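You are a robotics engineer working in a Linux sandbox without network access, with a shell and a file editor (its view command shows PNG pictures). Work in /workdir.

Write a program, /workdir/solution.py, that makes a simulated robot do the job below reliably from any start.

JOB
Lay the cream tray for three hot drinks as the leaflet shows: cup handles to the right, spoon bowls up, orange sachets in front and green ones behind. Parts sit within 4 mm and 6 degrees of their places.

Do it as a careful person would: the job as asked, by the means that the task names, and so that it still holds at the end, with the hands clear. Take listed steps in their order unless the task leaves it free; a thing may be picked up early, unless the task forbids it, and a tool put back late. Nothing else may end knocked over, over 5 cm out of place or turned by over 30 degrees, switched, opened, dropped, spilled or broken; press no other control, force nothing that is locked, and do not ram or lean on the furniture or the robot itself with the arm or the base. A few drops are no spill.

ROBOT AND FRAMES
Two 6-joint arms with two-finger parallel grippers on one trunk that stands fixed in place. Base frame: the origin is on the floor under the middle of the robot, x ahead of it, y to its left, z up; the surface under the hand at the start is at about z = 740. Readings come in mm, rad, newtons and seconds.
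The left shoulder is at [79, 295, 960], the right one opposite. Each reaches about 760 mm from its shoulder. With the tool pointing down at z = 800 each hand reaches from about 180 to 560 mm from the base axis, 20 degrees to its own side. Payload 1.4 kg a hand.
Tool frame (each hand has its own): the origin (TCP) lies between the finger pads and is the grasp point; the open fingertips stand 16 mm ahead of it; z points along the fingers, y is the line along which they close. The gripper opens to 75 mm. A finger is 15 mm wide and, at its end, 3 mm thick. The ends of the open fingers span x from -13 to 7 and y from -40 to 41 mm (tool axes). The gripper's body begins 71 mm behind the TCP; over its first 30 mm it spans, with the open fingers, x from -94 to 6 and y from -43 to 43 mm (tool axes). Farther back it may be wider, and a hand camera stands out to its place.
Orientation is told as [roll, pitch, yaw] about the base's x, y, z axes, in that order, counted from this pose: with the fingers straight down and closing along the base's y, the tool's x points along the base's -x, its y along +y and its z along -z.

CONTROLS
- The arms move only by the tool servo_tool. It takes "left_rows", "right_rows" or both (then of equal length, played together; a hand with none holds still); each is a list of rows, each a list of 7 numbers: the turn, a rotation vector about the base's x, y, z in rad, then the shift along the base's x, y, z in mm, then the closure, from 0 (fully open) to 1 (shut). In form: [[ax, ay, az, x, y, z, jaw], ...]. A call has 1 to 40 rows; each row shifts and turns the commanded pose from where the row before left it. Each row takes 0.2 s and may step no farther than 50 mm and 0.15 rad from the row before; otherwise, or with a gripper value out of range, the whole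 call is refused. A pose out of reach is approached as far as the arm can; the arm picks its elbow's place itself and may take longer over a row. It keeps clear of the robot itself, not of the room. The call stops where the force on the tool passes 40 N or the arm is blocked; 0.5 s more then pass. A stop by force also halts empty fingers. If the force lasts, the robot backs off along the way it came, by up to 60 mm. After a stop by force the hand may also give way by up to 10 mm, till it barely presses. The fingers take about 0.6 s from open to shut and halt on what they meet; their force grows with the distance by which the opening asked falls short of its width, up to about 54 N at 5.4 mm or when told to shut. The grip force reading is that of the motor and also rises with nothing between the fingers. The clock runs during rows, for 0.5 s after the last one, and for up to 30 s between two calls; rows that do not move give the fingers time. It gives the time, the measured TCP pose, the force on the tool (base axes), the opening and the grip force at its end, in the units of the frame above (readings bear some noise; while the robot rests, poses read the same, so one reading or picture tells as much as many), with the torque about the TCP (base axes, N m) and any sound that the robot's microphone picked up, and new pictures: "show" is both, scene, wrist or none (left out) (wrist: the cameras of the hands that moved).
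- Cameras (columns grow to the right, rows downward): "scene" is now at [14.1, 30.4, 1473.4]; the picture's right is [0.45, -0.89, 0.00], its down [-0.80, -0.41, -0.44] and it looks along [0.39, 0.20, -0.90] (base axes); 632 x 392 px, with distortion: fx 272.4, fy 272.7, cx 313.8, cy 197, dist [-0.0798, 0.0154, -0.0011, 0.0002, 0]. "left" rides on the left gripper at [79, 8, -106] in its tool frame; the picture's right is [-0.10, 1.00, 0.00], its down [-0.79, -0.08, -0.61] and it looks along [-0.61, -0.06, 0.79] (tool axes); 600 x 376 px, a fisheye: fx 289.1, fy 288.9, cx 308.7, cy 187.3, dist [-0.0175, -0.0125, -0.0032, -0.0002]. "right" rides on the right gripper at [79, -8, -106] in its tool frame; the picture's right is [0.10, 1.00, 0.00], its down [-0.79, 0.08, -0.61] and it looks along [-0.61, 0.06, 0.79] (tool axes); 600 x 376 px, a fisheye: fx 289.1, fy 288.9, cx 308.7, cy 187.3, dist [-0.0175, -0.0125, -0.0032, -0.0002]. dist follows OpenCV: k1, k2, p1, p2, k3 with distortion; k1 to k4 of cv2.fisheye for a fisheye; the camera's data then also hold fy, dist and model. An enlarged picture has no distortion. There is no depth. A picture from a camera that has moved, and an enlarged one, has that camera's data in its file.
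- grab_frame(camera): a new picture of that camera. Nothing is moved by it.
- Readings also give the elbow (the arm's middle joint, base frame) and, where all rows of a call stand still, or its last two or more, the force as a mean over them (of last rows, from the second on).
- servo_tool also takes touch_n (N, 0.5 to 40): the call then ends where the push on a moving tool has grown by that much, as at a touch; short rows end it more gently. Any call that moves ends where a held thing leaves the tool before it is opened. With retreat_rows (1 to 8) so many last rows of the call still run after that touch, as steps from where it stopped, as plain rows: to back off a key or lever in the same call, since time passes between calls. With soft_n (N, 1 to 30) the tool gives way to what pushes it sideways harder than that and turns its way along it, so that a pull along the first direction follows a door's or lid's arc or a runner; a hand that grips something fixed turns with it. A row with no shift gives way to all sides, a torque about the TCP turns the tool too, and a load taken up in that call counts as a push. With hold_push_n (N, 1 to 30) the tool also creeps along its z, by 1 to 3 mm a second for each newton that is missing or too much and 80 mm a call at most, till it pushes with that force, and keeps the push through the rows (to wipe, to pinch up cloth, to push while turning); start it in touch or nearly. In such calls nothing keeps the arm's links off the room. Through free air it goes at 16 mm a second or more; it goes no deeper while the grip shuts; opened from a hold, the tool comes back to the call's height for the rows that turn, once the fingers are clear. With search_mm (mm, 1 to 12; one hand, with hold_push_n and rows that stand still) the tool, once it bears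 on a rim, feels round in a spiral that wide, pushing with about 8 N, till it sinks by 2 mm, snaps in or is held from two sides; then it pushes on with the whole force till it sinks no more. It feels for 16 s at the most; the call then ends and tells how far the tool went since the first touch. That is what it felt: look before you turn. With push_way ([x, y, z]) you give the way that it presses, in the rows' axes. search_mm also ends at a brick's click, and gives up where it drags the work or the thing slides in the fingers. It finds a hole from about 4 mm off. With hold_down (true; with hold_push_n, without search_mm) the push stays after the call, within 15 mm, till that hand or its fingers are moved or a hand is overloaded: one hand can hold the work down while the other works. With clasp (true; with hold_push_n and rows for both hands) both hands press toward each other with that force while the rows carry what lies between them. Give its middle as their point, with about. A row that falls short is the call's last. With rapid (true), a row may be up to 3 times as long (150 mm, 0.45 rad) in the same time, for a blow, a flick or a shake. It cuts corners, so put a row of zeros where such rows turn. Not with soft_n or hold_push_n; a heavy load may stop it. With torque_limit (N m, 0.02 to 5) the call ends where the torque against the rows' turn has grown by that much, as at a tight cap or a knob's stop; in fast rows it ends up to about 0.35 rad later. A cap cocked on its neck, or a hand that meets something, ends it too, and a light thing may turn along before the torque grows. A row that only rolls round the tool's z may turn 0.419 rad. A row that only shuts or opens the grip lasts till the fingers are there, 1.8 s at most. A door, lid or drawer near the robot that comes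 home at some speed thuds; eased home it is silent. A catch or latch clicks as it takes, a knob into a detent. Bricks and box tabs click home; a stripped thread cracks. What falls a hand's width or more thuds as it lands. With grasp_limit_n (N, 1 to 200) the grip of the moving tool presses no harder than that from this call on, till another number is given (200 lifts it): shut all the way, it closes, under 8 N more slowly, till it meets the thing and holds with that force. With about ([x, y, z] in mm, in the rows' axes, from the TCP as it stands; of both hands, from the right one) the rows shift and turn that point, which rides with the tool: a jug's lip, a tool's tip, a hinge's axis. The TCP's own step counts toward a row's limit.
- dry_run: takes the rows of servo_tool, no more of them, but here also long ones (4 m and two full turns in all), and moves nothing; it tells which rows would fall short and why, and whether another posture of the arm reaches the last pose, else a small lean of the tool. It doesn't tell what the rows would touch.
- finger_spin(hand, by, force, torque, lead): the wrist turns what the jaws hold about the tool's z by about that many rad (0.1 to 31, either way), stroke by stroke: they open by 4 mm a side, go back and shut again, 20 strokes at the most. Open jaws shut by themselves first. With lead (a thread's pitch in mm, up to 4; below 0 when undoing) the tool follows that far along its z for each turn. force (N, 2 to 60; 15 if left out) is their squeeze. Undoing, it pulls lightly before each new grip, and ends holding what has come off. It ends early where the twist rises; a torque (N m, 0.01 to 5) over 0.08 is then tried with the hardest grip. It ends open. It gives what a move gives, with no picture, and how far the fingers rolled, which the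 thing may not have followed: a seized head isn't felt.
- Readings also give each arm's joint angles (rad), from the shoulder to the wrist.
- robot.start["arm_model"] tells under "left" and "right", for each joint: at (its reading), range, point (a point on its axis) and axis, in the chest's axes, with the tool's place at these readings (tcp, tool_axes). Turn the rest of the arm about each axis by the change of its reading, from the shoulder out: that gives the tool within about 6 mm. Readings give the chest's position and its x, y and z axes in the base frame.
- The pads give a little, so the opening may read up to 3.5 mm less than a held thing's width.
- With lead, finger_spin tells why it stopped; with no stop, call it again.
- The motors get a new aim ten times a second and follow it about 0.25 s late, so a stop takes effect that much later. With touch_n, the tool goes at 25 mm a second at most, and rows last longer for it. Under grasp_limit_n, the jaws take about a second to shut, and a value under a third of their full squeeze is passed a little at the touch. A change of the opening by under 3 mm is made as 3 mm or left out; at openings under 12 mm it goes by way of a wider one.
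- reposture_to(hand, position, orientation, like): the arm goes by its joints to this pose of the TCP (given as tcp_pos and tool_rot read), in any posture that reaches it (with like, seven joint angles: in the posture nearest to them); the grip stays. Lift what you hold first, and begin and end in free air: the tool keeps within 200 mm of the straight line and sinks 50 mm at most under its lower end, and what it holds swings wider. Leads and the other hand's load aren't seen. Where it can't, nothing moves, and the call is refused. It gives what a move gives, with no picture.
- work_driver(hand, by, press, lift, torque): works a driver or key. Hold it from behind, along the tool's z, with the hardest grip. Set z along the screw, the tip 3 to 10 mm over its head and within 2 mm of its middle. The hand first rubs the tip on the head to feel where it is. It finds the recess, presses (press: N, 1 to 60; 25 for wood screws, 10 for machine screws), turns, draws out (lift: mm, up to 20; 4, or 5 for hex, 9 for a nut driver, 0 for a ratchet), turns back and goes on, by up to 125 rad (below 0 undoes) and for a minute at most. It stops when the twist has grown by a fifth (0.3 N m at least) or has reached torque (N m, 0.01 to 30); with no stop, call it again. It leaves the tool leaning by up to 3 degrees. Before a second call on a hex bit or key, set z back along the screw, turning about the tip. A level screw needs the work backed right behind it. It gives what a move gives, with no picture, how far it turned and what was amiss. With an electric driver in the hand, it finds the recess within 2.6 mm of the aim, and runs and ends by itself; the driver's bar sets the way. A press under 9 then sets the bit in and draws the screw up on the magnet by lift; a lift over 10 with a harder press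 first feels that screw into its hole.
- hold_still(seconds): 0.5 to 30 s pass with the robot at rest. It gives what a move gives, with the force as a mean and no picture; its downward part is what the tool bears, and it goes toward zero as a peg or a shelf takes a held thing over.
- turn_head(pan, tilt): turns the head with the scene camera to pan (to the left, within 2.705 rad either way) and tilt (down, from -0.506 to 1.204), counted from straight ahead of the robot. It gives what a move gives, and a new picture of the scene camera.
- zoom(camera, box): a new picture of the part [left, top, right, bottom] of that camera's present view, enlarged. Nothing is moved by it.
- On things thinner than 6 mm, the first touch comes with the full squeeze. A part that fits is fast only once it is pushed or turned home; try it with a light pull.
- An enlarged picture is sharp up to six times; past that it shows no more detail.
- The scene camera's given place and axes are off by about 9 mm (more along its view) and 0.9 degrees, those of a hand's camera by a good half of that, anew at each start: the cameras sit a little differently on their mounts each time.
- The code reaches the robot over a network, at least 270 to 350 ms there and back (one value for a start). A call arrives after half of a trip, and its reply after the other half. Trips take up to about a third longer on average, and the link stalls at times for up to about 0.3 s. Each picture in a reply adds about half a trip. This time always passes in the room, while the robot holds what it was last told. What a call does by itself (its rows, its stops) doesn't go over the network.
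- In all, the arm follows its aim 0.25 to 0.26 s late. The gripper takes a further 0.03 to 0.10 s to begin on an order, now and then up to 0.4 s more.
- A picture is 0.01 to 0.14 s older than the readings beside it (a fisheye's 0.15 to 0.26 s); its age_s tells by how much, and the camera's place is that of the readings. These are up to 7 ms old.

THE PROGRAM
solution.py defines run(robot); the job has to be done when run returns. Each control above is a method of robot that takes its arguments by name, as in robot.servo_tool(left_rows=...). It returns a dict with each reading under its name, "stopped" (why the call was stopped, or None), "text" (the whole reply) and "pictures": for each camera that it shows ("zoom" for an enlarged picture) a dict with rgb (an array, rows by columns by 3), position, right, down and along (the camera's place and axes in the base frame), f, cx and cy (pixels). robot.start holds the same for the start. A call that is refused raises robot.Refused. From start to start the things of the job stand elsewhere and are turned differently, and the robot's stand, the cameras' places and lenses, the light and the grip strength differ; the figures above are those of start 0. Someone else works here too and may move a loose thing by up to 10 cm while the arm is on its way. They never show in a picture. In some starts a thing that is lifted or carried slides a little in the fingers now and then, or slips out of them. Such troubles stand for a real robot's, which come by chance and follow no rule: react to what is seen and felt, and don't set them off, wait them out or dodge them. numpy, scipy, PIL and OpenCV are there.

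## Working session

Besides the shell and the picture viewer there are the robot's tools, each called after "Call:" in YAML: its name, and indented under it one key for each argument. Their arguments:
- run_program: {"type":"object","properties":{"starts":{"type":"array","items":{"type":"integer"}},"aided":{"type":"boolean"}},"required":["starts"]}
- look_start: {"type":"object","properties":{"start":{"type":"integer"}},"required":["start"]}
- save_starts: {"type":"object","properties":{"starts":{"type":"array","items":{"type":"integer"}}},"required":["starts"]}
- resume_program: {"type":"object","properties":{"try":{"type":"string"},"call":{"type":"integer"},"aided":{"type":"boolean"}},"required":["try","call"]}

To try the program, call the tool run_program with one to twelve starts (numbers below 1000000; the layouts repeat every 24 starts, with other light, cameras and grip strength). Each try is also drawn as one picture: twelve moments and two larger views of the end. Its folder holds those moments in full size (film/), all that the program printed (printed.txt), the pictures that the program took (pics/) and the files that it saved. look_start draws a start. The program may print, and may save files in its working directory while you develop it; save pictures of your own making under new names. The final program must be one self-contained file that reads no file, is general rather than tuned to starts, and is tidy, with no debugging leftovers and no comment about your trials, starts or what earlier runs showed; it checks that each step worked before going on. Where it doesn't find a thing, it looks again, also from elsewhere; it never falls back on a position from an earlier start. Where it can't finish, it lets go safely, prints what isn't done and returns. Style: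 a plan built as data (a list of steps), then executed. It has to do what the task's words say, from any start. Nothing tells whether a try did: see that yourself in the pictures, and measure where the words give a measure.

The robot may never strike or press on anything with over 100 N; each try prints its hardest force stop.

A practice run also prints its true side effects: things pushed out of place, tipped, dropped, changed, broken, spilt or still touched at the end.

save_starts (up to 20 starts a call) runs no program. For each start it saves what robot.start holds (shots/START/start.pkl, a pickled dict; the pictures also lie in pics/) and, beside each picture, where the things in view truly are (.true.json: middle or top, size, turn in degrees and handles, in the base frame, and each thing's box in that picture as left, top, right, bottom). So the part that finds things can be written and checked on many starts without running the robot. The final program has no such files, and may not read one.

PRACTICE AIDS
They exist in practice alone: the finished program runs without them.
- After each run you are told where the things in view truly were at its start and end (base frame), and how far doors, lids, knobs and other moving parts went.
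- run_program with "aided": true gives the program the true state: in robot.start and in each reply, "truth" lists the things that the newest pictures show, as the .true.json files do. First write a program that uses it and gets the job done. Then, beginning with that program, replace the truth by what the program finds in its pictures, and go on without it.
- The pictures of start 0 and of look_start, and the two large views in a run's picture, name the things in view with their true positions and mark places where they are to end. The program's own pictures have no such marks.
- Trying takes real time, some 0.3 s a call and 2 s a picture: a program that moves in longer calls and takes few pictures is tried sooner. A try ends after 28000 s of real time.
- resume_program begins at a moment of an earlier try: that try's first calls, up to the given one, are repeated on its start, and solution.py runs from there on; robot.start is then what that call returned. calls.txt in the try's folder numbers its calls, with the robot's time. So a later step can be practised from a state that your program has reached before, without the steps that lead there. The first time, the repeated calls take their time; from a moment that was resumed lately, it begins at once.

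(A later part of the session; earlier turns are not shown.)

```bash
cd /workdir; cat src/e_world.py
```

```text
# ------------------------------------------------------------------ what the robot knows of its table

WORK_AREA = np.array([[180.0, -580.0], [820.0, 880.0]])
ROBOT_PLATE = block(0, 0, 180, 432, 800, 866)
HEAD_POSES = ((0.3, 1.0), (0.1, 0.9), (0.6, 0.9))      # pan and tilt
NOWHERE = shift(z=-3000)
HEAD_CAMERA_SPREAD = (9, 9, 12, 1, 1, 1)
STEADY = (1e-3,) * 6
FOUND, FOUND_LEVEL = (10, 10, 4, 8, 8, 8), (8, 8, 0.3, 0.1, 0.1, 5)
TRAY_DRIFT = (0.5, 0.5, 1e-3, 1e-3, 1e-3, 0.15)
SEEN_FROM_AFAR = (2.5, 2.5, 2.0, 1.0, 1.0, 2.0)
SLIDING = np.array([1, 0, 1, 0, 1, 0])      # the ways in which a thing can slide between the fingers
SEEN_WELL, SEEN_IN_PART, BORNE_OUT = 25, 18, 0.5
CREAM = np.array([1.0, 0.98, 0.88])


def spread(deviations):
    return np.diag(np.square(deviations, dtype=float))


def shaded(points, eye, spheres):
    """Which of the points lie behind one of the spheres; those round the eye itself do not count."""
    ranges = np.linalg.norm(points - eye, axis=1, keepdims=True)
    centres, radii = spheres[:, :3] - eye, spheres[:, 3]
    distances = np.linalg.norm(centres, axis=1)
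    ahead = (points - eye) / ranges @ centres.T
    crossed = (distances ** 2 - ahead ** 2 < radii ** 2) & (ahead > 0) & (ahead < ranges + radii)
    return crossed[:, distances > radii + 15].any(1)


@dataclass(eq=False)
class Thing:
    """A thing whose pose is kept in the frame of its support, so that it moves along with that."""
    name: str
    shape: Shape
    colour: int = ANY
    local: np.ndarray = None
    covariance: np.ndarray = None
    support: "Thing" = None
    last: np.ndarray = None     # its pose when it was lost

    @property
    def lost(self):
        return self.pose[2, 3] < 0

    @property
    def lift(self):
        """How far it has to be lifted to be clear of all that stands round it."""
        return max(self.shape.lift, self.support.shape.wall if self.support else 0)

    @property
    def frame(self):
        return self.support.pose if self.support else np.eye(4)

    @property
    def pose(self):
        return self.frame @ self.local

    @pose.setter
    def pose(self, T):
        self.local = inverse(self.frame) @ T

    @property
    def level(self):
        return self.support.level + 1 if self.support else 0

    @property
    def solids(self):
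        return [solid.moved(self.pose) for solid in self.shape.solids]

    @property
    def middle(self):
        return apply(self.pose, self.shape.middle)

    def put(self, T, deviations, support=None):
        self.support, self.covariance = support, spread(deviations)
        self.pose = T

    def lose(self):
        self.last = self.pose
        self.put(NOWHERE, FOUND)

    def seen(self, T, covariance, doubt=STEADY):
        """Take in a fitted pose; a round thing keeps its turn."""
        if not self.shape.period:
            T = T @ turn(Z, yaw_of(self.pose) - yaw_of(T))
        self.pose, self.covariance = T, covariance + spread(self.shape.drift) + spread(doubt)
        if not self.shape.flat and tilt_of(T) < 3.0:
            self.pose = upright(*self.middle - self.shape.middle, yaw_of(T))
            keep = np.array([1, 1, 1, 0.3, 0.3, 1])
            self.covariance = self.covariance * np.outer(keep, keep)


class World:
    """The things on the table, placed in the frame of the head camera, and the ways to look at them."""

    def __init__(self, robot, arms):
        self.robot, self.arms, self.things = robot, arms, []
        self.scene = self.tray = None
        self.whites = {}

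    def other(self, arm):
        return self.arms[arm is self.arms[0]]

    def load(self, thing):
        """The thing, if there is one, and all that stands on it."""
        return [thing, *(other for other in self.things if other.support is thing)] if thing else []

    def solids(self, but=()):
        return [ROBOT_PLATE] + [solid for thing in self.things if thing not in but for solid in thing.solids]

    def hidden(self, view, points, thing=None):
        """Which of the points lie behind another thing or behind the robot."""
        eye = view.pose[:3, 3]
        hidden = np.zeros(len(points), bool)
        for solid in self.solids(but=[thing]):
            hidden |= solid.hides(points, eye, 0.3)
        for arm in self.arms:
            own = arm is view.arm
            hidden |= shaded(points, eye, arm.spheres(view.pose @ inverse(arm.mount) if own else None) + [0, 0, 0, 2 - own])
        return hidden

    def outline(self, view, thing):
        edges = thing.shape.edges(apply(inverse(thing.pose), view.pose[:3, 3]), thing.colour)
        edges = edges[view.shows(view.pixels(apply(thing.pose, edges.at)))]
        return edges[~self.hidden(view, apply(thing.pose, edges.at), thing)]

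    def fit(self, views, things, reaches, landmarks=(), camera=spread(STEADY), start=None):
        """Fit the first view's camera, with this covariance, and the things to the pictures; landmarks stay put.

        A thing in the hand that took the first view moves with the camera, and within the fingers.
        """
        eye, origin, arm = views[0], views[0].pose, views[0].arm
        poses, frames = [thing.pose for thing in things], [inverse(thing.frame) for thing in things]

        def assume(x):
            eye.pose = nudged(origin, x[:6])
            for thing, T, frame, delta in zip(things, poses, frames, x[6:].reshape(-1, 6)):
                if arm and thing is arm.held:
                    thing.local = eye.pose @ inverse(arm.mount) @ nudged(np.eye(4), delta) @ arm.first_grip
                else:
                    thing.local = frame @ nudged(T, delta)
        prior = block_diag(camera, *[thing.covariance for thing in things])
        start = None if start is None else np.pad(start, (0, len(prior) - len(start)))
        return fit_edges(list(product(views, [*things, *landmarks])), self.outline, assume, prior, reaches, start)

    def balance(self, view):
        """Learn from the tray's cream floor how white looks to this camera."""
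        points = apply(self.tray.pose, [(x, y, TRAY.FLOOR) for x in range(-105, 20, 15) for y in range(-180, 181, 15)])
        points = points[view.shows(view.pixels(points)) & ~self.hidden(view, points, self.tray)]
        if len(points) > 20:
            white = np.median(view.sample(view.pixels(points)), axis=0) / CREAM
            overexposed = white[0] > 250
            self.whites[view.arm] = np.full(3, white.max()) if overexposed else white

    def colours(self, view, pixels):
        return view.sample(pixels) / self.whites.get(view.arm, 200.0)

    def colour_seen(self, view, thing):
        """How much of what lies just within the thing's outline has its colour."""
        edges = self.outline(view, thing)
        edges = edges[edges.kind == thing.colour].moved(thing.pose)
        if thing.colour == ANY or len(edges) < 5:
            return 1.0
        uv, normal = edge_pixels(view, edges)
        scale = view.focal[0] / norm(thing.middle - view.pose[:3, 3])
        return colour_share(self.colours(view, uv - normal * max(1.8 * scale, 1.5)), thing.colour)

    def zoom(self, point, radius):
        """An enlarged picture of the head camera round a point."""
        scene = self.scene
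        middle = scene.pixels(point)
        half = min(radius / norm(point - scene.pose[:3, 3]) * scene.focal[0], scene.height / 2)
        middle = np.clip(middle, half, np.array([scene.width, scene.height]) - half)
        box = [float(v) for v in (*middle - half, *middle + half)]
        return View(self.robot.zoom(camera="scene", box=box)["pictures"]["zoom"], scene.pose)

    def close_up(self, thing):
        return self.zoom(thing.middle, max(1.15 * thing.shape.radius, 165))

    def overview(self):
        return [self.zoom(np.array([400.0, y, MAT]), 440) for y in (480, -150)]

    def open_ground(self, view, thing):
        """A picture that is 1 where nothing that is known stands in the way."""
        v, u = np.mgrid[:view.height:6, :view.width:6]
        rays = view.rays(np.c_[u.ravel(), v.ravel()]) @ view.pose[:3, :3].T
        points = view.pose[:3, 3] + rays * (MAT + 22 - view.pose[2, 3]) / np.minimum(rays[:, 2:], -0.05)
        free = ~self.hidden(view, points, thing).reshape(v.shape)
        return cv2.resize(free.astype(np.float32), (view.width, view.height))

    def sightings(self, view, thing, area, rests):
        """Poses within the area at which the thing's outline would suit the picture, with their merits."""
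        shape, ground, found = thing.shape, self.open_ground(view, thing), []
        distance = norm(view.pose[:3, 3] - [*np.mean(area, axis=0), MAT])
        step, cell = 4.0, 4.0 * np.clip(distance // 16, 12, 50)
        axis = np.arange(-cell / 2 - step, cell / 2 + step + 0.1, step)
        shifts = np.stack(np.meshgrid(axis, axis, [0]), -1).reshape(-1, 3)
        blur = round(float(np.clip(2.0 * view.focal[0] / distance, 1.2, 3.0)), 1)
        for x, y in product(*[np.arange(low + cell / 2, high + cell / 2, cell) for low, high in area.T]):
            if view.shows(view.pixels(shifts[::7] + [x, y, MAT])).mean() < 0.2:
                continue
            for rest in rests:
                T = shift(x, y, MAT) @ rest
                edges = shape.body(apply(inverse(T), view.pose[:3, 3]), thing.colour).thinned(shape.samples).moved(T)
                if not len(edges):
                    continue
                uv = view.pixels(edges.at[:, None] + shifts)
                shown = view.sample(uv, ground) * view.shows(uv)
                normal = edge_pixels(view, edges)[1]
                merit = edge_merit(view, uv, normal, edges.kind, blur)
                merit = edges.weight @ (merit * shown) / np.maximum(edges.weight @ shown, 0.65 * edges.weight.sum())
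                peaks = np.flatnonzero((maximum_filter(merit.reshape(len(axis), -1), 5).ravel() == merit) & (merit > 0.05))
                coloured = edges.kind == thing.colour
                if thing.colour != ANY and coloured.any() and len(peaks):
                    within = (uv[:, peaks] - 2 * blur * normal[:, None])[coloured].swapaxes(0, 1)
                    merit[peaks] *= 0.2 + np.minimum(colour_share(self.colours(view, within), thing.colour), 0.6)
                found += [(merit[i], view, pose(shifts[i]) @ T) for i in peaks]
        return found

    def face(self, view, thing):
        """Turn a round thing so that its handle or its tubes suit the picture."""
        trials = []
        for yaw in np.arange(0, thing.shape.period, 4.0):
            T = thing.pose @ turn(Z, yaw)
            marks = thing.shape.marks(apply(inverse(T), view.pose[:3, 3]), thing.colour)
            if marks is None:
                return
            if len(marks):
                uv, normal = edge_pixels(view, marks.moved(T))
                merit = edge_merit(view, uv[:, None], normal, marks.kind, 1.2)[:, 0] * view.shows(uv)
                trials.append((merit.sum() / (len(marks) + 10), yaw))
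        if trials:
            thing.pose = thing.pose @ turn(Z, max(trials)[1])

    def quality(self, view, thing, fit):
        return fit.support(thing) * min(1, fit.seen(thing) / SEEN_WELL, 2.5 * self.colour_seen(view, thing))

    def pin_down(self, view, thing):
        """Fit a thing whose pose is known only roughly, from several beginnings. Returns how good the best fit is."""
        rough, best = thing.pose, (0.0, thing.pose, thing.covariance)
        doubt = spread(FOUND if thing.shape.tips else FOUND_LEVEL)
        beginnings = [(0, 0, 0, 0, 0), (4, 0, 0, 0, 0), (-4, 0, 0, 0, 0), (0, 4, 0, 0, 0), (0, -4, 0, 0, 0)]
        if thing.shape.tips:
            beginnings += [(0, 0, 0, 11, 0), (0, 0, 0, -11, 0), (0, 0, 0, 0, 11), (0, 0, 0, 0, -11)]
        for delta in beginnings:
            thing.pose, thing.covariance = rough, doubt
            start = nudged(pose(thing.middle), [*delta, 0]) @ inverse(pose(thing.middle)) @ rough
            self.fit([view], [thing], WIDE[:3], start=np.r_[np.zeros(6), difference(start, rough)])
            self.face(view, thing)
            fit = self.fit([view], [thing], WIDE[1:])
            merit = self.quality(view, thing, fit)
            if merit > best[0]:
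                best = merit, thing.pose, fit.covariance[6:, 6:]
            if merit > 0.85:
                break
        thing.pose, thing.covariance = best[1:]
        return best[0]

    def candidates(self, thing, views, area, rests):
        """The few likeliest poses of the thing, each with the view that shows it."""
        thing.pose = NOWHERE
        others, chosen = self.solids(but=[thing]), []
        found = sorted((s for view in views for s in self.sightings(view, thing, area, rests)), key=lambda s: -s[0])
        for merit, view, T in found:
            core = apply(T, thing.shape.middle)
            if len(chosen) == 4 or merit < 0.6 * found[0][0] and chosen:
                break
            if all(solid.distance(core) > 0 for solid in others) and all(norm(core - c) > 25 for c, _, _ in chosen):
                chosen.append((core, view, T))
        return [candidate[1:] for candidate in chosen]

    def search(self, thing, views, area=WORK_AREA, least=BORNE_OUT):
        """Look for a lost thing all over the area. Returns whether it was found with at least this quality."""
        best = least, NOWHERE, thing.covariance
        for view, T in (c for rests in thing.shape.rests for c in self.candidates(thing, views, area, rests)):
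            thing.pose = T
            quality = self.pin_down(view if view.arm else self.close_up(thing), thing)
            note("sighting", thing.name, T[:3, 3], 0, round(quality, 2))
            best = max(best, (quality, thing.pose, thing.covariance), key=lambda b: b[0])
            if quality > 0.7:
                break
        thing.pose = best[1]
        if not thing.lost:
            thing.seen(best[1], best[2], SEEN_FROM_AFAR if thing.shape.tips else np.multiply(SEEN_FROM_AFAR, [1, 1, 1, .1, .1, .3]))
        return not thing.lost

    def search_at(self, thing, places, least):
        """Look for a lost thing at these places. Returns whether it was found with at least this quality."""
        best = least, NOWHERE, None
        for place in places:
            T = min(place.poses(), key=lambda T: norm(difference(T, thing.last)[3:]))
            thing.put(T, (3, 3, 0.5, 3, 3, 8), place.support)
            view = self.close_up(thing)
            self.face(view, thing)
            quality = self.quality(view, thing, self.fit([view], [thing], WIDE))
            note("  sought at", thing.name, T[:3, 3], quality)
            best = max(best, (quality, thing.pose, place.support), key=lambda b: b[0])
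        thing.put(best[1], SEEN_FROM_AFAR, best[2])
        return not thing.lost

    def agreement(self, views, thing):
        """How well the head's pictures bear out the pose that the thing is believed to have; 1 if they do not show it."""
        view, before = max(views, key=lambda view: len(self.outline(view, thing))), (thing.local, thing.covariance)
        thing.covariance = spread((2, 2, 1, 1, 1, 2) if thing.shape.tips else (1, 1, 0.3, 0.1, 0.1, 0.3))
        fit = self.fit([view], [thing], NEAR)
        thing.local, thing.covariance = before
        note("doubt", thing.name, fit.support(thing), fit.seen(thing))
        return fit.support(thing) if fit.seen(thing) >= SEEN_WELL else 1.0

    def measure(self, thing):
        """Fit a thing that stands in its place, and what stands on it, to a close picture of the head camera."""
        view = self.zoom(thing.middle, 125)
        for each in self.load(thing):
            before, attempts = (each.local, each.covariance), []
            for wobble in [np.eye(4), *each.shape.wobbles]:
                each.local, each.covariance = before[0] @ wobble, spread(each.shape.settling)
                fit = self.fit([view], [each], WIDE[1:])
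                attempts.append((fit.support(each) - 2.5 * bool(attempts) / max(fit.seen(each), 1), fit, each.pose))
            _, fit, T = max(attempts, key=lambda attempt: attempt[0])
            each.local, each.covariance = before
            if fit.seen(each) >= SEEN_IN_PART and fit.support(each) > BORNE_OUT:
                each.seen(T, fit.covariance[6:, 6:])
            note("measure", each, fit, attempts)
        record(self, view, [], self.load(thing), [each.pose for each in self.load(thing)])

    def find_tray(self):
        """Find the tray, and by it the true pose of the head camera."""
        tray = Thing("tray", TRAY)
        for pan, tilt in HEAD_POSES:
            self.scene = View(self.robot.turn_head(pan=pan, tilt=tilt)["pictures"]["scene"])
            views = self.overview()
            for _, T in (c for rests in TRAY.rests for c in self.candidates(tray, views, WORK_AREA, rests)):
                tray.put(T, (30, 30, 0.1, 0.02, 0.02, 4))
                view = self.close_up(tray)
                fit = self.fit([view], [tray], VERY_WIDE + WIDE, camera=spread(HEAD_CAMERA_SPREAD))
                if fit.support(tray) > 0.6:
                    self.scene.pose, self.tray = view.pose, tray
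                    tray.covariance = spread(TRAY_DRIFT)
                    self.things.append(tray)
                    self.balance(view)
                    return
        raise Trouble("the tray is not in view")

    def expect(self, name, shape, colour):
        """A thing that is yet to be found."""
        self.things.append(Thing(name, shape, colour, self.tray.pose))
        self.things[-1].lose()
        return self.things[-1]

    def add(self, name, shape, support, local):
        thing = Thing(name, shape, ANY, local, spread((1.5, 1.5, 0.2, 0.5, 1.5, 1.5)), support)
        self.things.append(thing)
        return thing

    def find_sachets(self, box):
        """Read the colour that stands in each slot of the supply box."""
        box.shape = BOX
        sachets = [self.add("sachet", SACHET, box, shift(x, y, BOX.FLOOR)) for x, y in slot_places(0, 0)]
        view = self.close_up(box)
        band = np.array([(-3, y, z) for y in np.linspace(-25, 25, 11) for z in (72, 75, 78)])
        for sachet in sachets:
            seen = self.colours(view, view.pixels(apply(sachet.pose, band)))
            colour = max(("orange", "purple", "green"), key=lambda name: colour_share(seen, COLOURS[name]))
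            sachet.name, sachet.colour = colour + " sachet", COLOURS[colour]
            note(colour, colour_share(seen, sachet.colour))
        self.fit([view], [box, *sachets], WIDE[1:])

    def find_spoons(self, stand):
        spoons = [self.add("spoon", SPOON, stand, shift(x, 0, STAND.FLOOR)) for x in STAND.HOLES]
        self.fit([self.close_up(stand)], [stand, *spoons], WIDE[1:])

    def hand_view(self, arm):
        picture = arm.play_rows([], show="wrist")["pictures"][arm.name]
        return View(picture, arm.tool @ arm.mount, arm)

    def look_at_fingers(self, view):
        """Learn how the camera sits on the hand. Returns whether the picture shows that."""
        arm = view.arm
        fingers, mount = Thing("fingers", Fingers(arm.width), local=np.eye(4)), arm.mount
        edges, fits = fingers.shape.body(None, ANY), []

        def assume(x):
            view.pose = nudged(mount, x)
        for depth in (0, 6, -6, 12, -12, 18, -18, 24, -24):
            start = np.r_[depth * mount[:3, 2], 0, 0, 0]
            assume(start)
            start[:3] -= 0.42 * mount[:3, :2] @ best_shift(view, edges, 36)
            fits.append(fit_edges([(view, fingers)], lambda *_: edges, assume, arm.covariance[MOUNT, MOUNT], WIDE, start))
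            if fits[-1].support(fingers) > 0.85:
                break
        fit = max(fits, key=lambda fit: fit.support(fingers))
        note("fingers", fit.x, len(fits), fit.support(fingers))
        if fit.support(fingers) > 0.7:
            arm.learn(np.eye(len(arm.errors))[MOUNT], fit.x, fit.covariance)
        view.pose = arm.tool @ arm.mount
        return fit.support(fingers) > 0.7

    def look(self, arm, things=(), helpers=(), extra=(), view=None):
        """Fit the hand, these things and what it holds to a picture of its camera and any of the head's.

        Helpers are fitted too but need not show. Returns the things that the pictures do not bear out; unless there
        are none, nothing is learnt.
        """
        view, tray = view or self.hand_view(arm), self.tray
        things = [*things, *([arm.held] if arm.held else [])]
        loose = [*things, *helpers, tray]
        camera, jacobian = arm.camera_belief()
        doubt = jacobian @ arm.covariance @ jacobian.T
        before, attempts = [(thing.local, thing.covariance) for thing in loose], []
        for boldly in (False, True):
            view.pose, start = camera, np.zeros(6 + 6 * len(loose))
            tray.covariance = spread(TRAY_DRIFT if extra else STEADY)
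            if arm.held:
                arm.held.covariance = spread(arm.held.shape.play)
                start[6 * len(things):6 * len(things) + 6] = difference(arm.grip @ inverse(arm.first_grip), np.eye(4))
            if boldly:
                self.guess_shifts([view, *extra], things, start)
            fit = self.fit([view, *extra], loose, VERY_WIDE if boldly else WIDE, camera=doubt, start=start)
            supports = {thing: fit.support(thing) for thing in (*things, tray) if fit.seen(thing) >= (200 if thing is tray else 10)}
            known = list(supports.values()) or [0]
            attempts.append((np.mean(known) - 0.05 * boldly, fit, supports, view.pose, [thing.pose for thing in loose]))
            for thing, state in zip(loose, before):
                thing.local, thing.covariance = state
            if min(known) > 0.65:
                break
        _, fit, supports, view.pose, poses = max(attempts, key=lambda attempt: attempt[0])
        note("look", arm, fit, things, len(attempts))
        record(self, view, extra, loose, poses)
        missed = [thing for thing, support in supports.items() if support < 0.42]
        if missed:
            return missed
        for i, (thing, T) in sorted(enumerate(zip(loose, poses), 1), key=lambda entry: entry[1][0].level):
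            part = slice(6 * i, 6 * i + 6)
            if thing is arm.held:
                arm.grip = arm.mount @ inverse(view.pose) @ T
                if extra or norm(fit.x[part] / thing.shape.play) > 3:
                    arm.first_grip = nudged(np.eye(4), fit.x[part] * (SLIDING if thing.shape.flat else 1)) @ arm.first_grip
            elif thing in supports or fit.support(thing) > BORNE_OUT:
                thing.seen(T, fit.covariance[part, part])
        arm.learn(jacobian, fit.x[:6], fit.covariance[:6, :6])
        return []

    def guess_shifts(self, views, things, start):
        """Where a fit from the believed poses fails, begin it from the best shift of each outline in the pictures."""
        arm, moves = views[0].arm, {}
        for i, thing in sorted(enumerate([self.tray, *things]), key=lambda entry: entry[1].level):
            view, edges = max(((view, self.outline(view, thing)) for view in views[:None if i else 1]), key=lambda v: len(v[1]))
            if len(edges) < (10 if i else 80):
                continue
            edges = edges.moved(thing.pose)
            middle, centre = view.pixels(edges.at).mean(0), edges.at.mean(0)
            seen, expected = view.rays([middle + best_shift(view, edges, 22 if i else 40), middle]) @ view.pose[:3, :3].T
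            seen = rotvec_matrix(start[3:6] * DEG * (view is views[0])) @ seen
            move = norm(centre - view.pose[:3, 3]) * (seen - expected) - moves.get(thing.support, 0)
            if i == 0:
                start[3:6] = np.cross(seen, expected) / DEG
            elif thing is arm.held:
                start[6 * i:6 * i + 3] += move @ arm.tool[:3, :3] * SLIDING[:3]
                thing.covariance = spread(thing.shape.play * (1 + 3 * SLIDING if thing.shape.flat else np.full(6, 3)))
            elif thing.shape.flat and thing.support:
                start[6 * i + 3:6 * i + 6] = np.clip(np.cross(Z, move) / max(centre[2] - thing.pose[2, 3], 40) / DEG, -8, 8)
                thing.covariance = thing.covariance + 4 * spread(thing.shape.settling)
            else:
                start[6 * i:6 * i + 3] = moves[thing] = move
                thing.covariance = thing.covariance + spread((6, 6, 2, 3, 3, 4) if thing.shape.tips else (6, 6, 0, 0, 0, 2))
```

```bash
cd /workdir; cat src/d_shapes.py
```

```text
# ------------------------------------------------------------------ shapes
# Each shape has its origin under the middle of its foot, with z up.

TABLE, MAT = 740.0, 749.0
FINGERTIP = 15.5


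@dataclass(eq=False)
class Solid:
    """A box, or a cylinder about its z axis."""
    frame: np.ndarray
    half: np.ndarray
    round: bool = False

    def moved(self, T):
        return Solid(T @ self.frame, self.half, self.round)

    def distance(self, points):
        p = np.abs(apply(inverse(self.frame), points))
        d = p - self.half
        if self.round:
            d = np.stack([np.hypot(p[..., 0], p[..., 1]) - self.half[0], d[..., 2]], -1)
        return np.linalg.norm(np.maximum(d, 0), axis=-1) + np.minimum(d.max(-1), 0)

    def hides(self, points, eye, margin=0.0):
        local, half = inverse(self.frame), self.half + margin
        p = apply(local, points)
        d = apply(local, eye) - p + 1e-7
        near, far = np.sort([(-half - p) / d, (half - p) / d], axis=0)
        near, far = near.max(-1), far.min(-1)
        if self.round:
            length = (d[:, :2] ** 2).sum(1)
            middle = -(p * d)[:, :2].sum(1) / length
            chord = np.sqrt(np.maximum(middle ** 2 - ((p[:, :2] ** 2).sum(1) - half[0] ** 2) / length, 0))
            near, far = np.maximum(near, middle - chord), np.minimum(far, middle + chord)
        return (far > near) & (far > 0) & (near < 1)

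    def skin(self):
        """Points all over the surface."""
        axes = [np.linspace(-h, h, int(h / 7) + 2) for h in self.half]
        if self.round:
            points = np.vstack([circle(self.half[0], z, int(self.half[0] / 2) + 6)[0] for z in axes[2]])
        else:
            points = np.array(list(product(*axes)))
        return apply(self.frame, points)


def block(x, y, half_x, half_y, bottom, top):
    return Solid(shift(x, y, (bottom + top) / 2), np.array([half_x, half_y, (top - bottom) / 2]))


def drum(radius, bottom, top, x=0.0, y=0.0):
    return Solid(shift(x, y, (bottom + top) / 2), np.array([radius, radius, (top - bottom) / 2]), True)


def facing(eye, at, normal):
    """Cosine between a surface's normal and the way to the eye."""
    return (unit(eye - at) * normal).sum(-1)


def circle(radius, z, count):
    """Points, tangents and radial directions of a level circle."""
    a = np.linspace(0, 2 * np.pi, count, endpoint=False)
    radial = np.c_[np.cos(a), np.sin(a), np.zeros(count)]
    return radius * radial + z * Z, radial[:, [1, 0, 2]] * [-1, 1, 0], radial


def ring(radius, z, way, kind, weight=1.0, count=40):
    at, along, radial = circle(radius, z, count)
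    return Edges.of(at, along, way * radial, kind, weight)


def segment(a, b, out, kind, weight=1.0, count=8):
    a, b = np.asarray(a, float), np.asarray(b, float)
    return Edges.of(a + ((np.arange(count) + 0.5) / count)[:, None] * (b - a), unit(b - a), out, kind, weight)


def rectangle(centre, half, z):
    """The four sides of a level rectangle: both ends, the outward direction and the half length."""
    for out, along, a, b in ((X, Y, *half), (-X, Y, *half), (Y, X, *half[::-1]), (-Y, X, *half[::-1])):
        middle = np.array([*centre, z]) + out * a
        yield middle - along * b, middle + along * b, out, b


def turned_outline(profile, eye, kind, count=48):
    """The silhouette of a convex turned body, whose profile (radius, z) runs from bottom to top."""
    profile = np.array(profile, float)
    slopes = [(0, -1)] + [unit([dz, -dr]) for dr, dz in np.diff(profile, axis=0)] + [(0, 1)]
    parts = []
    for (radius, z), below, above in zip(profile, slopes, slopes[1:]):
        at, along, radial = circle(radius, z, count)
        first, second = (n[0] * radial + n[1] * Z for n in (below, above))
        parts.append(Edges.of(at, along, unit(first + second), kind)[facing(eye, at, first) * facing(eye, at, second) < 0])
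    for (r0, z0), (r1, z1) in zip(profile, profile[1:]):
        cosine = (r0 + (r1 - r0) / (z1 - z0) * (eye[2] - z0)) / max(norm(eye[:2]), 1e-6)
        for way in (1, -1) if abs(cosine) < 1 else ():
            angle = np.arctan2(eye[1], eye[0]) + way * np.arccos(cosine)
            out = np.array([np.cos(angle), np.sin(angle), 0])
            steps = int((z1 - z0) / 5 * np.sqrt(1 - unit(eye - z0 * Z)[2] ** 2)) + 1
            parts.append(segment(r0 * out + z0 * Z, r1 * out + z1 * Z, out, kind, 1, steps))
    return Edges.join(parts)


def hull_outline(points, eye, kind, spacing):
    """The silhouette of the convex hull of these points."""
    sight = unit(points.mean(0) - eye)
    plane = np.linalg.svd(sight[None])[2][1:]
    flat = (points - eye) @ plane.T / ((points - eye) @ sight)[:, None] * norm(points.mean(0) - eye)
    order = cv2.convexHull(flat.astype(np.float32), returnPoints=False).ravel()
    order = np.r_[order, order[0]]
    marks = np.r_[0, np.cumsum(np.linalg.norm(np.diff(flat[order], axis=0), axis=1))]
    s = np.linspace(0, marks[-1], int(marks[-1] / spacing) + 4, endpoint=False)
    at, before, after = (np.array([np.interp(s + d, marks[:-1], c, period=marks[-1]) for c in points[order[:-1]].T]).T
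                         for d in (0, -0.5, 0.5))
    out = unit(np.cross(after - before, sight))
    return Edges.of(at, unit(after - before), out * np.sign((out * (at - points.mean(0))).sum(1, keepdims=True)), kind)


def near_side(edges, eye):
    return edges[facing(eye, edges.at, unit(edges.at * [1, 1, 0])) > 0.1]


def from_above(edges, eye):
    """The edges of a mouth tell nothing to an eye that sees it edge on."""
    return edges[facing(eye, edges.at, Z) > 0.2]


def band_outline(inner, outer, bottom, top, eye, kind, count=32):
    """The outer and inner silhouettes of a low ring."""
    parts = []
    for radius, way in ((outer, 1), (inner, -1)):
        at, along, radial = circle(radius, bottom, count)
        away = facing(eye, at, way * radial) < 0
        parts.append(Edges.of(at + np.outer(away, Z) * (top - bottom), along, way * radial, kind, np.where(away, 1, .5)))
    return Edges.join(parts)


def block_outline(half, bottom, top, eye, kind):
    """The top edges of a block, and the lower and upright ones of its silhouette."""
    parts = []
    for a, b, out, length in rectangle((0, 0), half, top):
        parts.append(segment(a, b, out, kind, 1, int(length / 5)))
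        if facing(eye, a, out) > 0.1:
            parts.append(segment(a + (bottom - top) * Z, b + (bottom - top) * Z, out, kind, 0.3, int(length / 10)))
    for sx, sy in product((1, -1), repeat=2):
        corner = np.array([sx * half[0], sy * half[1], 0])
        if facing(eye, corner, sx * X) * facing(eye, corner, sy * Y) < 0:
            parts.append(segment(corner, corner + top * Z, unit([sx, sy, 0]), kind, 1, 5))
    return Edges.join(parts)


def slot_places(x, y):
    """The six slots of a sachet rack, from the front to the back, left before right."""
    return [(x + 27.0 * row, y + 35.0 * column) for row in (-1, 0, 1) for column in (1, -1)]


def slot_edges(x, y, half, z, kind):
    return Edges.join([segment(a, b, -out, kind, 1, 7 if length > 20 else 2) for centre in slot_places(x, y)
                       for a, b, out, length in rectangle(centre, half, z)])


def pinch(azimuth, lean):
    """A tool that closes level. Its camera looks toward the azimuth, and its fingers lean that way."""
    return turn(Z, azimuth) @ turn(Y, -lean) @ DOWN


def tip_at(point, tool):
    """The tool, so turned, with the middle between its fingertips at the point."""
    return pose(point) @ tool @ shift(z=-FINGERTIP)


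def rim_grasps(inner, outer, height, depth, flare, leans):
    """Grasps with one finger on each side of a round wall, which flares outward by so many degrees."""
    corners = np.array([(-46, 0, -31), (-15, 0, 3), (-5.5, 0, FINGERTIP), (6.5, 0, FINGERTIP), (6.5, 0, -31)])
    finger, grasps = np.vstack([np.linspace(a, b, 50) for a, b in zip(corners, corners[1:])]), []
    for way, lean in product((90, -90), leans):
        outline = apply(pinch(0, lean), finger)
        lowest = outline[:, 2].min()
        deep = next(d for d in np.arange(depth, 0, -0.5) if np.ptp(outline[outline[:, 2] < lowest + d, 0]) < 28)
        chord = outline[outline[:, 2] < lowest + deep, 0]
        radius = (outer + np.sqrt(inner ** 2 - np.ptp(chord) ** 2 / 4)) / 2
        wall = shift(radius, 0, height) @ turn(Y, flare) @ turn(Z, way)
        grasps.append(wall @ shift(-(chord.min() + chord.max()) / 2, 0, -deep - lowest) @ pinch(0, lean))
    return grasps


def all_round(grasps):
    return [turn(Z, azimuth) @ grasp for grasp in grasps for azimuth in range(0, 360, 15)]


@dataclass
class Style:
    """A way of lifting a thing: how far it leans toward the robot at these heights, to spare the arm's reach."""
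    heights: tuple = (0,)
    leans: tuple = (0,)
    cost: float = 0.0

    def lean(self, height=0.0):
        return np.interp(height, self.heights, self.leans)


class Shape:
    solids = []
    grasps = []             # tool poses in its frame
    width, gap, squeeze = 0.0, 0.0, 0.0         # where it is gripped; how far the fingers open; newtons
    depth = 0.0             # how far the fingers go along it
    lift = 35.0             # how far it has to be lifted to be clear of all that stands round it
    wall = 0.0              # how far a thing that stands in it has to be lifted at least
    rise = 0.0              # how far the hand goes up as it lets go, to keep its lower finger clear
    styles = [Style()]      # the ways of lifting it
    slant = 0.0             # how far its foot is set forward for each degree that it leans in its place
    awkwardness = 0.0       # the cost of each grasp as such
    play = (1.0, 0.5, 1.2, 0.8, 1.2, 1.0)       # how far it may shift and turn in the fingers, in tool axes
    period = 0.0            # the turn after which it looks the same again; 0 if it is round
    rests = [[shift(z=-3)], [shift(z=-5) @ turn(axis, 15) for axis in (X, -X, Y, -Y)]]    # looked for in these, in turn
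    samples = 50            # how many edge points that takes
    tips = True             # whether it is small enough to stand tilted on the mat's edge
    flat = False            # whether it is thin: it lies flat between the fingers, and may lean where it stands
    slim = False            # whether the fingers come and go along their own length, and it can pass from hand to hand
    twists = (0,)           # the angles by which the closing fingers can turn it where it stands
    drift = (0.4, 0.4, 0.3, 0.2, 0.2, 0.8)      # how far a fitted pose is still doubted at the next look
    settling = (2, 2, 0.3, 0.7, 0.7, 8)         # how far it may have moved in its place
    wobbles = []            # the turns there, if any, that a fit would not find by itself

    def __init__(self):
        self.skin = np.vstack([solid.skin() for solid in self.solids])
        self.middle = (self.skin.min(0) + self.skin.max(0)) / 2 * Z
        self.grasps = np.array(self.grasps)
        self.radius = np.linalg.norm(self.skin - self.middle, axis=1).max()

    def body(self, eye, colour):
        raise NotImplementedError

    def turnable(self, grasps):
        """Which of these grasps can twist it."""
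        return np.zeros(len(grasps), bool)

    def marks(self, eye, colour):
        """The edges that tell the turn of a round body."""
        return None

    def edges(self, eye, colour):
        return Edges.join([part for part in (self.body(eye, colour), self.marks(eye, colour)) if part is not None])


class Furniture(Shape):
    """The large things that stand level and are not carried."""
    rests = [[turn(Z, yaw) for yaw in yaws] for yaws in ((-5, 0, 5), (-20, -15, -10, 10, 15, 20))]
    period, tips, drift = 180.0, False, (0.5, 0.5, 0.2, 0.05, 0.05, 0.3)


class Tray(Furniture):
    FLOOR = 4.6
    SAUCER_RINGS = {"red": (-61.7, 128.0), "green": (-61.7, 0.0), "blue": (-61.7, -128.0)}
    HOLDER_RING = (72.3, 148.7)
    JAR_RINGS = {"white": (75.3, -92.15), "yellow": (75.3, -158.15)}
    RINGS = ([(*at, 32.5, 35.5, 2.1) for at in SAUCER_RINGS.values()] + [(*HOLDER_RING, 37.6, 40.2, 6.2)]
             + [(*at, 28.6, 31.4, 6.1) for at in JAR_RINGS.values()])
    RACK, RACK_HALF, RACK_TOP = (72.3, 21.0), (43.8, 71.9), 38.0
    rests, samples = [[turn(Z, yaw) for yaw in yaws] for yaws in ((-3, 0, 3), (-12, -9, -6, 6, 9, 12))], 90

    def __init__(self):
        self.rack = block(*self.RACK, *self.RACK_HALF, 0, self.RACK_TOP)
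        self.solids = ([self.rack, block(0, 0, 129.6, 199.8, -5, self.FLOOR - 1)]
                       + [block(127.1 * s, 0, 2.5, 199.8, 0, 19.7) for s in (1, -1)]
                       + [block(0, 197.3 * s, 129.6, 2.5, 0, 19.7) for s in (1, -1)]
                       + [drum(outer, 0, self.FLOOR + height, x, y) for x, y, _, outer, height in self.RINGS])
        super().__init__()

    def body(self, eye, colour):
        parts = [slot_edges(*self.RACK, (7.55, 32.5), self.RACK_TOP, BRIGHT)]
        for x, y, inner, outer, height in self.RINGS:
            parts.append(band_outline(inner, outer, self.FLOOR, self.FLOOR + height, eye - [x, y, 0], DARK).moved(shift(x, y)))
        for a, b, out, _ in rectangle(self.RACK, self.RACK_HALF, self.RACK_TOP):
            front = facing(eye, a, out) > 0
            drop = (self.FLOOR - self.RACK_TOP) * Z * front
            parts.append(segment(a + drop, b + drop, out, DARK, .5 if front else 1, 16))
        for a, b, out, _ in rectangle((0, 0), (127.6, 197.8), 17.7):
            rim = segment(0.93 * a + 0.07 * b, 0.07 * a + 0.93 * b, out, BRIGHT, 0.7, 30)
            bulge = unit(np.cross(rim.along, eye - rim.at))
            rim.at = rim.at + 2.0 * bulge * np.sign(bulge @ out)[:, None]
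            parts.append(rim[facing(eye, rim.at, out) < 0.05])
        edges = Edges.join(parts)
        return edges[~self.rack.hides(edges.at, eye, -0.5)]


class SachetBox(Furniture):
    FLOOR, TOP = 4.0, 37.8
    solids = [block(0, 0, 44.1, 71.8, 0, TOP)]

    def body(self, eye, colour):
        return Edges.join([block_outline((44.1, 71.8), 1.8, self.TOP, eye, colour),
                           slot_edges(0, 0, (7.94, 32.65), self.TOP, ANY)])


class FullSachetBox(SachetBox):
    """The box as it looks with all six sachets in it."""
    samples = 90

    def body(self, eye, colour):
        places = [shift(x, y, self.FLOOR) for x, y in slot_places(0, 0)]
        edges = Edges.join([super().body(eye, colour)]
                           + [SACHET.body(apply(inverse(T), eye), ANY).moved(T) for T in places])
        blocks = self.solids + [SACHET.solids[0].moved(T) for T in places]
        return edges[~np.any([solid.hides(edges.at + 6 * unit(eye - edges.at), eye) for solid in blocks], axis=0)]


class SpoonStand(Furniture):
    FLOOR, TOP, HOLES = 4.0, 45.5, (-42.0, 0.0, 42.0)
    solids = [block(0, 0, 60.2, 16.9, 0, TOP)]

    def body(self, eye, colour):
        return Edges.join([block_outline((60.2, 16.9), 0.5, self.TOP, eye, ANY)]
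                          + [ring(5.55, self.TOP, 1, DARK, 1, 10).moved(shift(x)) for x in self.HOLES])


class Leaflet(Furniture):
    SHEET = turn(Y, 28)
    solids = [block(12, 0, 16, 213, 0, 300).moved(SHEET), block(85, 0, 70, 213, 0, 100)]
    rests = [[upright(0, 0, TABLE - MAT, yaw) for yaw in range(-21, 22, 3)]]

    def body(self, eye, colour):
        sides = [segment(a, b, out, BRIGHT if out[0] else ANY, 1, 20)
                 for a, b, out, _ in rectangle((148.5, 0), (148.5, 210), 0)]
        return Edges.join(sides).moved(self.SHEET @ turn(Y, -90))


class Sachet(Shape):
    HEIGHT = 82.0
    solids = [block(0, 0, 3.5, 30, 0, HEIGHT)]
    grasps = [turn(Z, way) @ shift(offset, 0, height) @ pinch(0, lean) for way in (90, -90)
              for lean in range(-60, 71, 5) for offset, height in ((0, 69), (-11, 70), (11, 70), (-18, 72))]
    width, gap, squeeze, depth, lift = 7.0, 17.0, 10.0, 30.0, 92.0
    styles = [Style((54, 84), (0, 12)), Style((0, 30, 92), (0, 10, 14), 2), Style((0, 30, 92), (2.5, 12, 17), 4)]
    awkwardness = np.array([(grasp[1, 3] / 14) ** 2 for grasp in grasps])
    play, drift = (1.5, 0.2, 1.5, 0.3, 2.0, 0.4), (0.4, 0.4, 0.1, 0.2, 0.4, 0.4)
    period, flat, slant = 180.0, True, -0.4
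    settling, wobbles = (2, 2, 0.3, 0.7, 2, 3), [turn(Y, 4), turn(Y, -4)]

    def body(self, eye, colour):
        face, openness = np.sign(eye[0]) * 3.0, abs(unit(eye - 49 * Z)[0])
        parts = [segment((0, -28, 82.5), (0, 28, 82.5), Z, colour, 1, 14), segment((0, -28, 0), (0, 28, 0), -Z, ANY, 0.5, 10)]
        z = np.arange(2.0, 82.0, 4.0)
        for s in (1, -1):
            at = np.c_[0 * z, s * (27.8 + 2.2 * (z / 41 - 1) ** 2), z]
            parts.append(Edges.of(at, Z, s * Y, np.where(z > 49, colour, ANY), np.where(z > 49, 1, 0.5)))
        parts += [segment((face, -16, 49.3), (face, 16, 49.3), -Z, colour, 0.5, 8),
                  ring(9.5, 0, 1, colour, 0.5, 12).moved(shift(face, 0, 36.3) @ turn(Y, 90))]
        return Edges.join(parts)[:None if openness > 0.25 else 0]       # edge on, its bulge hides its seams


class Spoon(Shape):
    """The hollow of its bowl faces along -x."""
    HEIGHT = 122.0
    BOWL = np.vstack([(x, 0, 105) + circle(size, 0, 32)[0][:, [2, 0, 1]] * (0, 11.5, 17)
                      for x, size in ((-2.3, 1), (-1.2, 1), (1.0, 0.72), (2.4, 0.3))])
    HANDLE = np.array([(x, s * y, z) for x, s in product((-1.6, 1.6), (1, -1))
                       for y, z in ((2.0, 0), (4.0, 2), (4.8, 6), (4.5, 40), (2.7, 89))])
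    solids = [block(0, 0, 2, 5, 0, 88), block(0, 0, 3, 11.5, 88, HEIGHT)]
    width, gap, squeeze, depth, lift = 5.0, 16.0, 15.0, 22.0, 52.0
    styles = [Style((54, 84), (0, 7)), Style((0, 22, 50, 82), (0, 3, 7, 11), 2),
              Style((0, 22, 50, 82), (1.1, 4.5, 8.5, 13), 5), Style((0, 22, 50, 82), (2.5, 6, 10, 15), 8)]
    play, drift = (1.5, 0.5, 1.5, 1.0, 3.0, 2.0), (0.4, 0.4, 0.1, 0.6, 0.6, 2.0)
    period, flat, slim, slant, twists = 360.0, True, True, 0.2, (0, 15, -15, 30, -30)
    settling = (0.7, 0.7, 0.3, 2, 2, 1.2)
    wobbles = [turn(axis, 3.5) for axis in (X, -X, Y, -Y)] + [turn(Z, yaw) for yaw in (25, -25, 40, -40, 60, -60, 85, -85)]

    def __init__(self):
        def grasps(ways, heights, leans):
            return [turn(Z, way) @ tip_at((8 * np.sin(lean * DEG), 0, height - 8 * np.cos(lean * DEG)), pinch(0, lean))
                    for way, height, lean in product(ways, heights, leans)]
        hand = hand_spheres(3.2, 0)
        on_handle = grasps((90, -90, 0, 180), (58, 66, 74), (-105, -90, -75, -60, -50, -40, 75, 90, 105))
        self.grasps = grasps((90, -90), [106], range(-90, 91, 10)) + [
            grasp for grasp in on_handle if (cdist(self.BOWL, apply(grasp, hand[:, :3])) - hand[:, 3]).min() > 3]
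        super().__init__()

    def turnable(self, grasps):
        return (np.abs(grasps[:, 0, 1]) > 0.9) & (grasps[:, 2, 3] < 88)

    def body(self, eye, colour):
        bowl, handle = hull_outline(self.BOWL, eye, ANY, 3.0), hull_outline(self.HANDLE, eye, ANY, 4.0)
        behind_bowl = block(0, 0, 2.3, 9, 89, 120).hides(handle.at, eye)
        return Edges.join([bowl[bowl.at[:, 2] > 89], handle[(handle.at[:, 2] < 87) & ~behind_bowl]])


class Holder(Shape):
    FLOOR, HEIGHT, TUBE_TOP = 3.0, 72.0, 55.8
    TUBES = [turn(Z, azimuth) @ shift(19.0) for azimuth in (0, -120, 120)]
    solids = [drum(36, 0, HEIGHT)]
    grasps = all_round(rim_grasps(32.8, 36, HEIGHT, 12, 0, range(-40, 71, 10)))
    width, gap, squeeze, depth, wall = 5.5, 18.0, 25.0, 13.0, 82.0
    period, drift, wobbles = 120.0, (0.4, 0.4, 0.3, 0.2, 0.2, 2.0), [turn(Z, 8), turn(Z, -8)]

    def body(self, eye, colour):
        outer, inner = turned_outline([(36, 68), (36, 72)], eye, DARK), band_outline(32.8, 36, 68, 72, eye, DARK, 48)[48:]
        return Edges.join([near_side(ring(35.2, 1, 1, colour), eye), turned_outline([(35.3, 1), (35.3, 10)], eye, colour, 0),
                           turned_outline([(35.0, 10), (35.0, 66)], eye, colour, 0), outer[outer.at[:, 2] > 71],
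                           from_above(inner, eye)])

    def marks(self, eye, colour):
        parts = []
        for tube in self.TUBES:
            near = apply(inverse(tube), eye)
            parts += [part.moved(tube) for part in (
                ring(9.4, self.TUBE_TOP, 1, ANY, 1, 28), near_side(ring(8.4, self.TUBE_TOP, -1, BRIGHT, 1, 28), near),
                turned_outline([(9.4, 30), (9.4, self.TUBE_TOP)], near, DARK, 0))]
        edges = Edges.join(parts)
        mouth = edges.at + (eye - edges.at) * (self.HEIGHT - edges.at[:, 2:]) / (eye[2] - edges.at[:, 2:])
        behind = [drum(9.0, 0, self.TUBE_TOP - 0.5).moved(tube).hides(edges.at, eye) for tube in self.TUBES]
        return edges[(np.hypot(mouth[:, 0], mouth[:, 1]) < 32) & ~np.any(behind, axis=0)]


class Jar(Shape):
    HEIGHT = 50.5
    solids = [drum(27.15, 0, HEIGHT)]
    grasps = all_round(rim_grasps(23.4, 27.15, HEIGHT, 13, 0, range(-50, 61, 10)))
    width, gap, squeeze, depth = 6.0, 18.0, 30.0, 14.0

    def body(self, eye, colour):
        mouth = Edges.join([near_side(ring(27.0, self.HEIGHT, 1, BRIGHT), eye), ring(23.4, self.HEIGHT, -1, BRIGHT)])
        return Edges.join([turned_outline([(26.8, 1), (27.0, self.HEIGHT)], eye, colour), from_above(mouth, eye)])


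class Lid(Shape):
    SEAT, HEIGHT = 6.7, 31.0
    solids = [drum(28.5, 0, 14), drum(8, 14, HEIGHT)]
    grasps = all_round([tip_at((5 * np.sin(lean * DEG), 0, 17 + 5 * abs(np.sin(lean * DEG))), pinch(0, lean))
                        for lean in range(-20, 41, 10)])
    width, gap, squeeze, depth = 16.0, 32.0, 15.0, 15.0

    def body(self, eye, colour):
        disc = ring(27.2, 9.8, 1, colour, 1, 48)
        disc.kind = np.where(facing(eye, disc.at, disc.out) > 0.3, BRIGHT, colour)
        return Edges.join([disc[~self.solids[1].hides(disc.at, eye, 1)], ring(6, 31, 1, ANY, 0.3, 12),
                           turned_outline([(8, 17), (8, 28)], eye, ANY, 0)])


class Saucer(Shape):
    WELL, HEIGHT = 4.7, 20.4
    solids = [drum(54.6, 12, HEIGHT), drum(45, 0, 12)]
    grasps = all_round([shift(54.6, 0, 19.4) @ turn(Y, 55) @ turn(Z, way) @ tip_at((-2.5 + 0.17 * lean, 0, -14 + 0.08 * lean), pinch(0, lean))
                        for way in (90, -90) for lean in (0, 12, 24)])
    width, gap, squeeze, depth, rise = 3.0, 12.5, 30.0, 14.0, 5.0

    def body(self, eye, colour):
        return turned_outline([(30, 1), (54.6, 18.9), (54.6, self.HEIGHT)], eye, colour, 72)


class Cup(Shape):
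    HEIGHT = 52.7
    PROFILE = [(19.5, 0), (25, 8), (29.6, 15), (32.5, 25), (34.6, 38), (36.08, HEIGHT)]
    HANDLE = np.array([(36, 0, 44), (42, 0, 45.2), (48, 0, 45), (52.5, 0, 42.7), (55, 0, 39), (55.3, 0, 34.5), (54, 0, 30),
                       (47, 0, 25.5), (40, 0, 22.3), (34, 0, 19.8)], float)
    solids = [drum(36.1, 20, HEIGHT), drum(32, 0, 20), block(46, 0, 13, 3.5, 18, 49)]
    grasps = [grasp for grasp in all_round(rim_grasps(32.6, 36.1, HEIGHT, 17, 5, range(-10, 51, 10))) if grasp[0, 3] < 18]
    width, gap, squeeze, depth = 5.5, 20.0, 30.0, 18.0
    period, wobbles = 360.0, [turn(Z, 8), turn(Z, -8)]

    def body(self, eye, colour):
        mouth = ring(32.56, self.HEIGHT, -1, colour, 1, 48)
        return Edges.join([turned_outline(self.PROFILE, eye, colour), from_above(mouth, eye)])

    def marks(self, eye, colour):
        at = np.vstack([self.HANDLE[:-1] + share * np.diff(self.HANDLE, axis=0) for share in (0.25, 0.75)])
        along = unit(np.vstack([np.diff(self.HANDLE, axis=0)] * 2))
        out = unit(np.cross(along, eye - at))
        edges = Edges.join([Edges.of(at + 3.5 * way * out, along, way * out, ANY) for way in (1, -1)])
        return edges[~drum(36.5, 15, self.HEIGHT).hides(edges.at, eye)]


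class Fingers(Shape):
    """The outline of both fingers as the hand's camera sees it, in the tool frame."""

    def __init__(self, width):
        self.width = width

    def body(self, eye, colour):
        parts = []
        for s in (1, -1):
            def edge(a, b, out, count):
                return segment(*([x, s * (self.width / 2 + y), z] for x, y, z in (a, b)), out, DARK, 1, count)
            parts += [edge((6, 2.96, 13), (6, 7.5, -12.4), s * Y, 14), edge((6, 7.5, -12.4), (6, 23.4, -50.6), s * Y, 20),
                      edge((6, 23.4, -53), (6, 23.4, -63), s * Y, 5), edge((6, .8, 14.3), (6, 2, 14.3), Z, 3)]
            if self.width > 35:
                parts += [edge((5, .23, 15), (-5, .23, 15), -s * Y, 5), edge((-6, .23, 14), (-15, -.1, 3), -s * Y, 6),
                          edge((-15, -.1, 3), (-46, 2, -31), -s * Y, 14)]
        return Edges.join(parts)


TRAY, BOX, FULL_BOX, STAND, LEAFLET = Tray(), SachetBox(), FullSachetBox(), SpoonStand(), Leaflet()
SACHET, SPOON, HOLDER, JAR, LID, SAUCER, CUP = Sachet(), Spoon(), Holder(), Jar(), Lid(), Saucer(), Cup()
```

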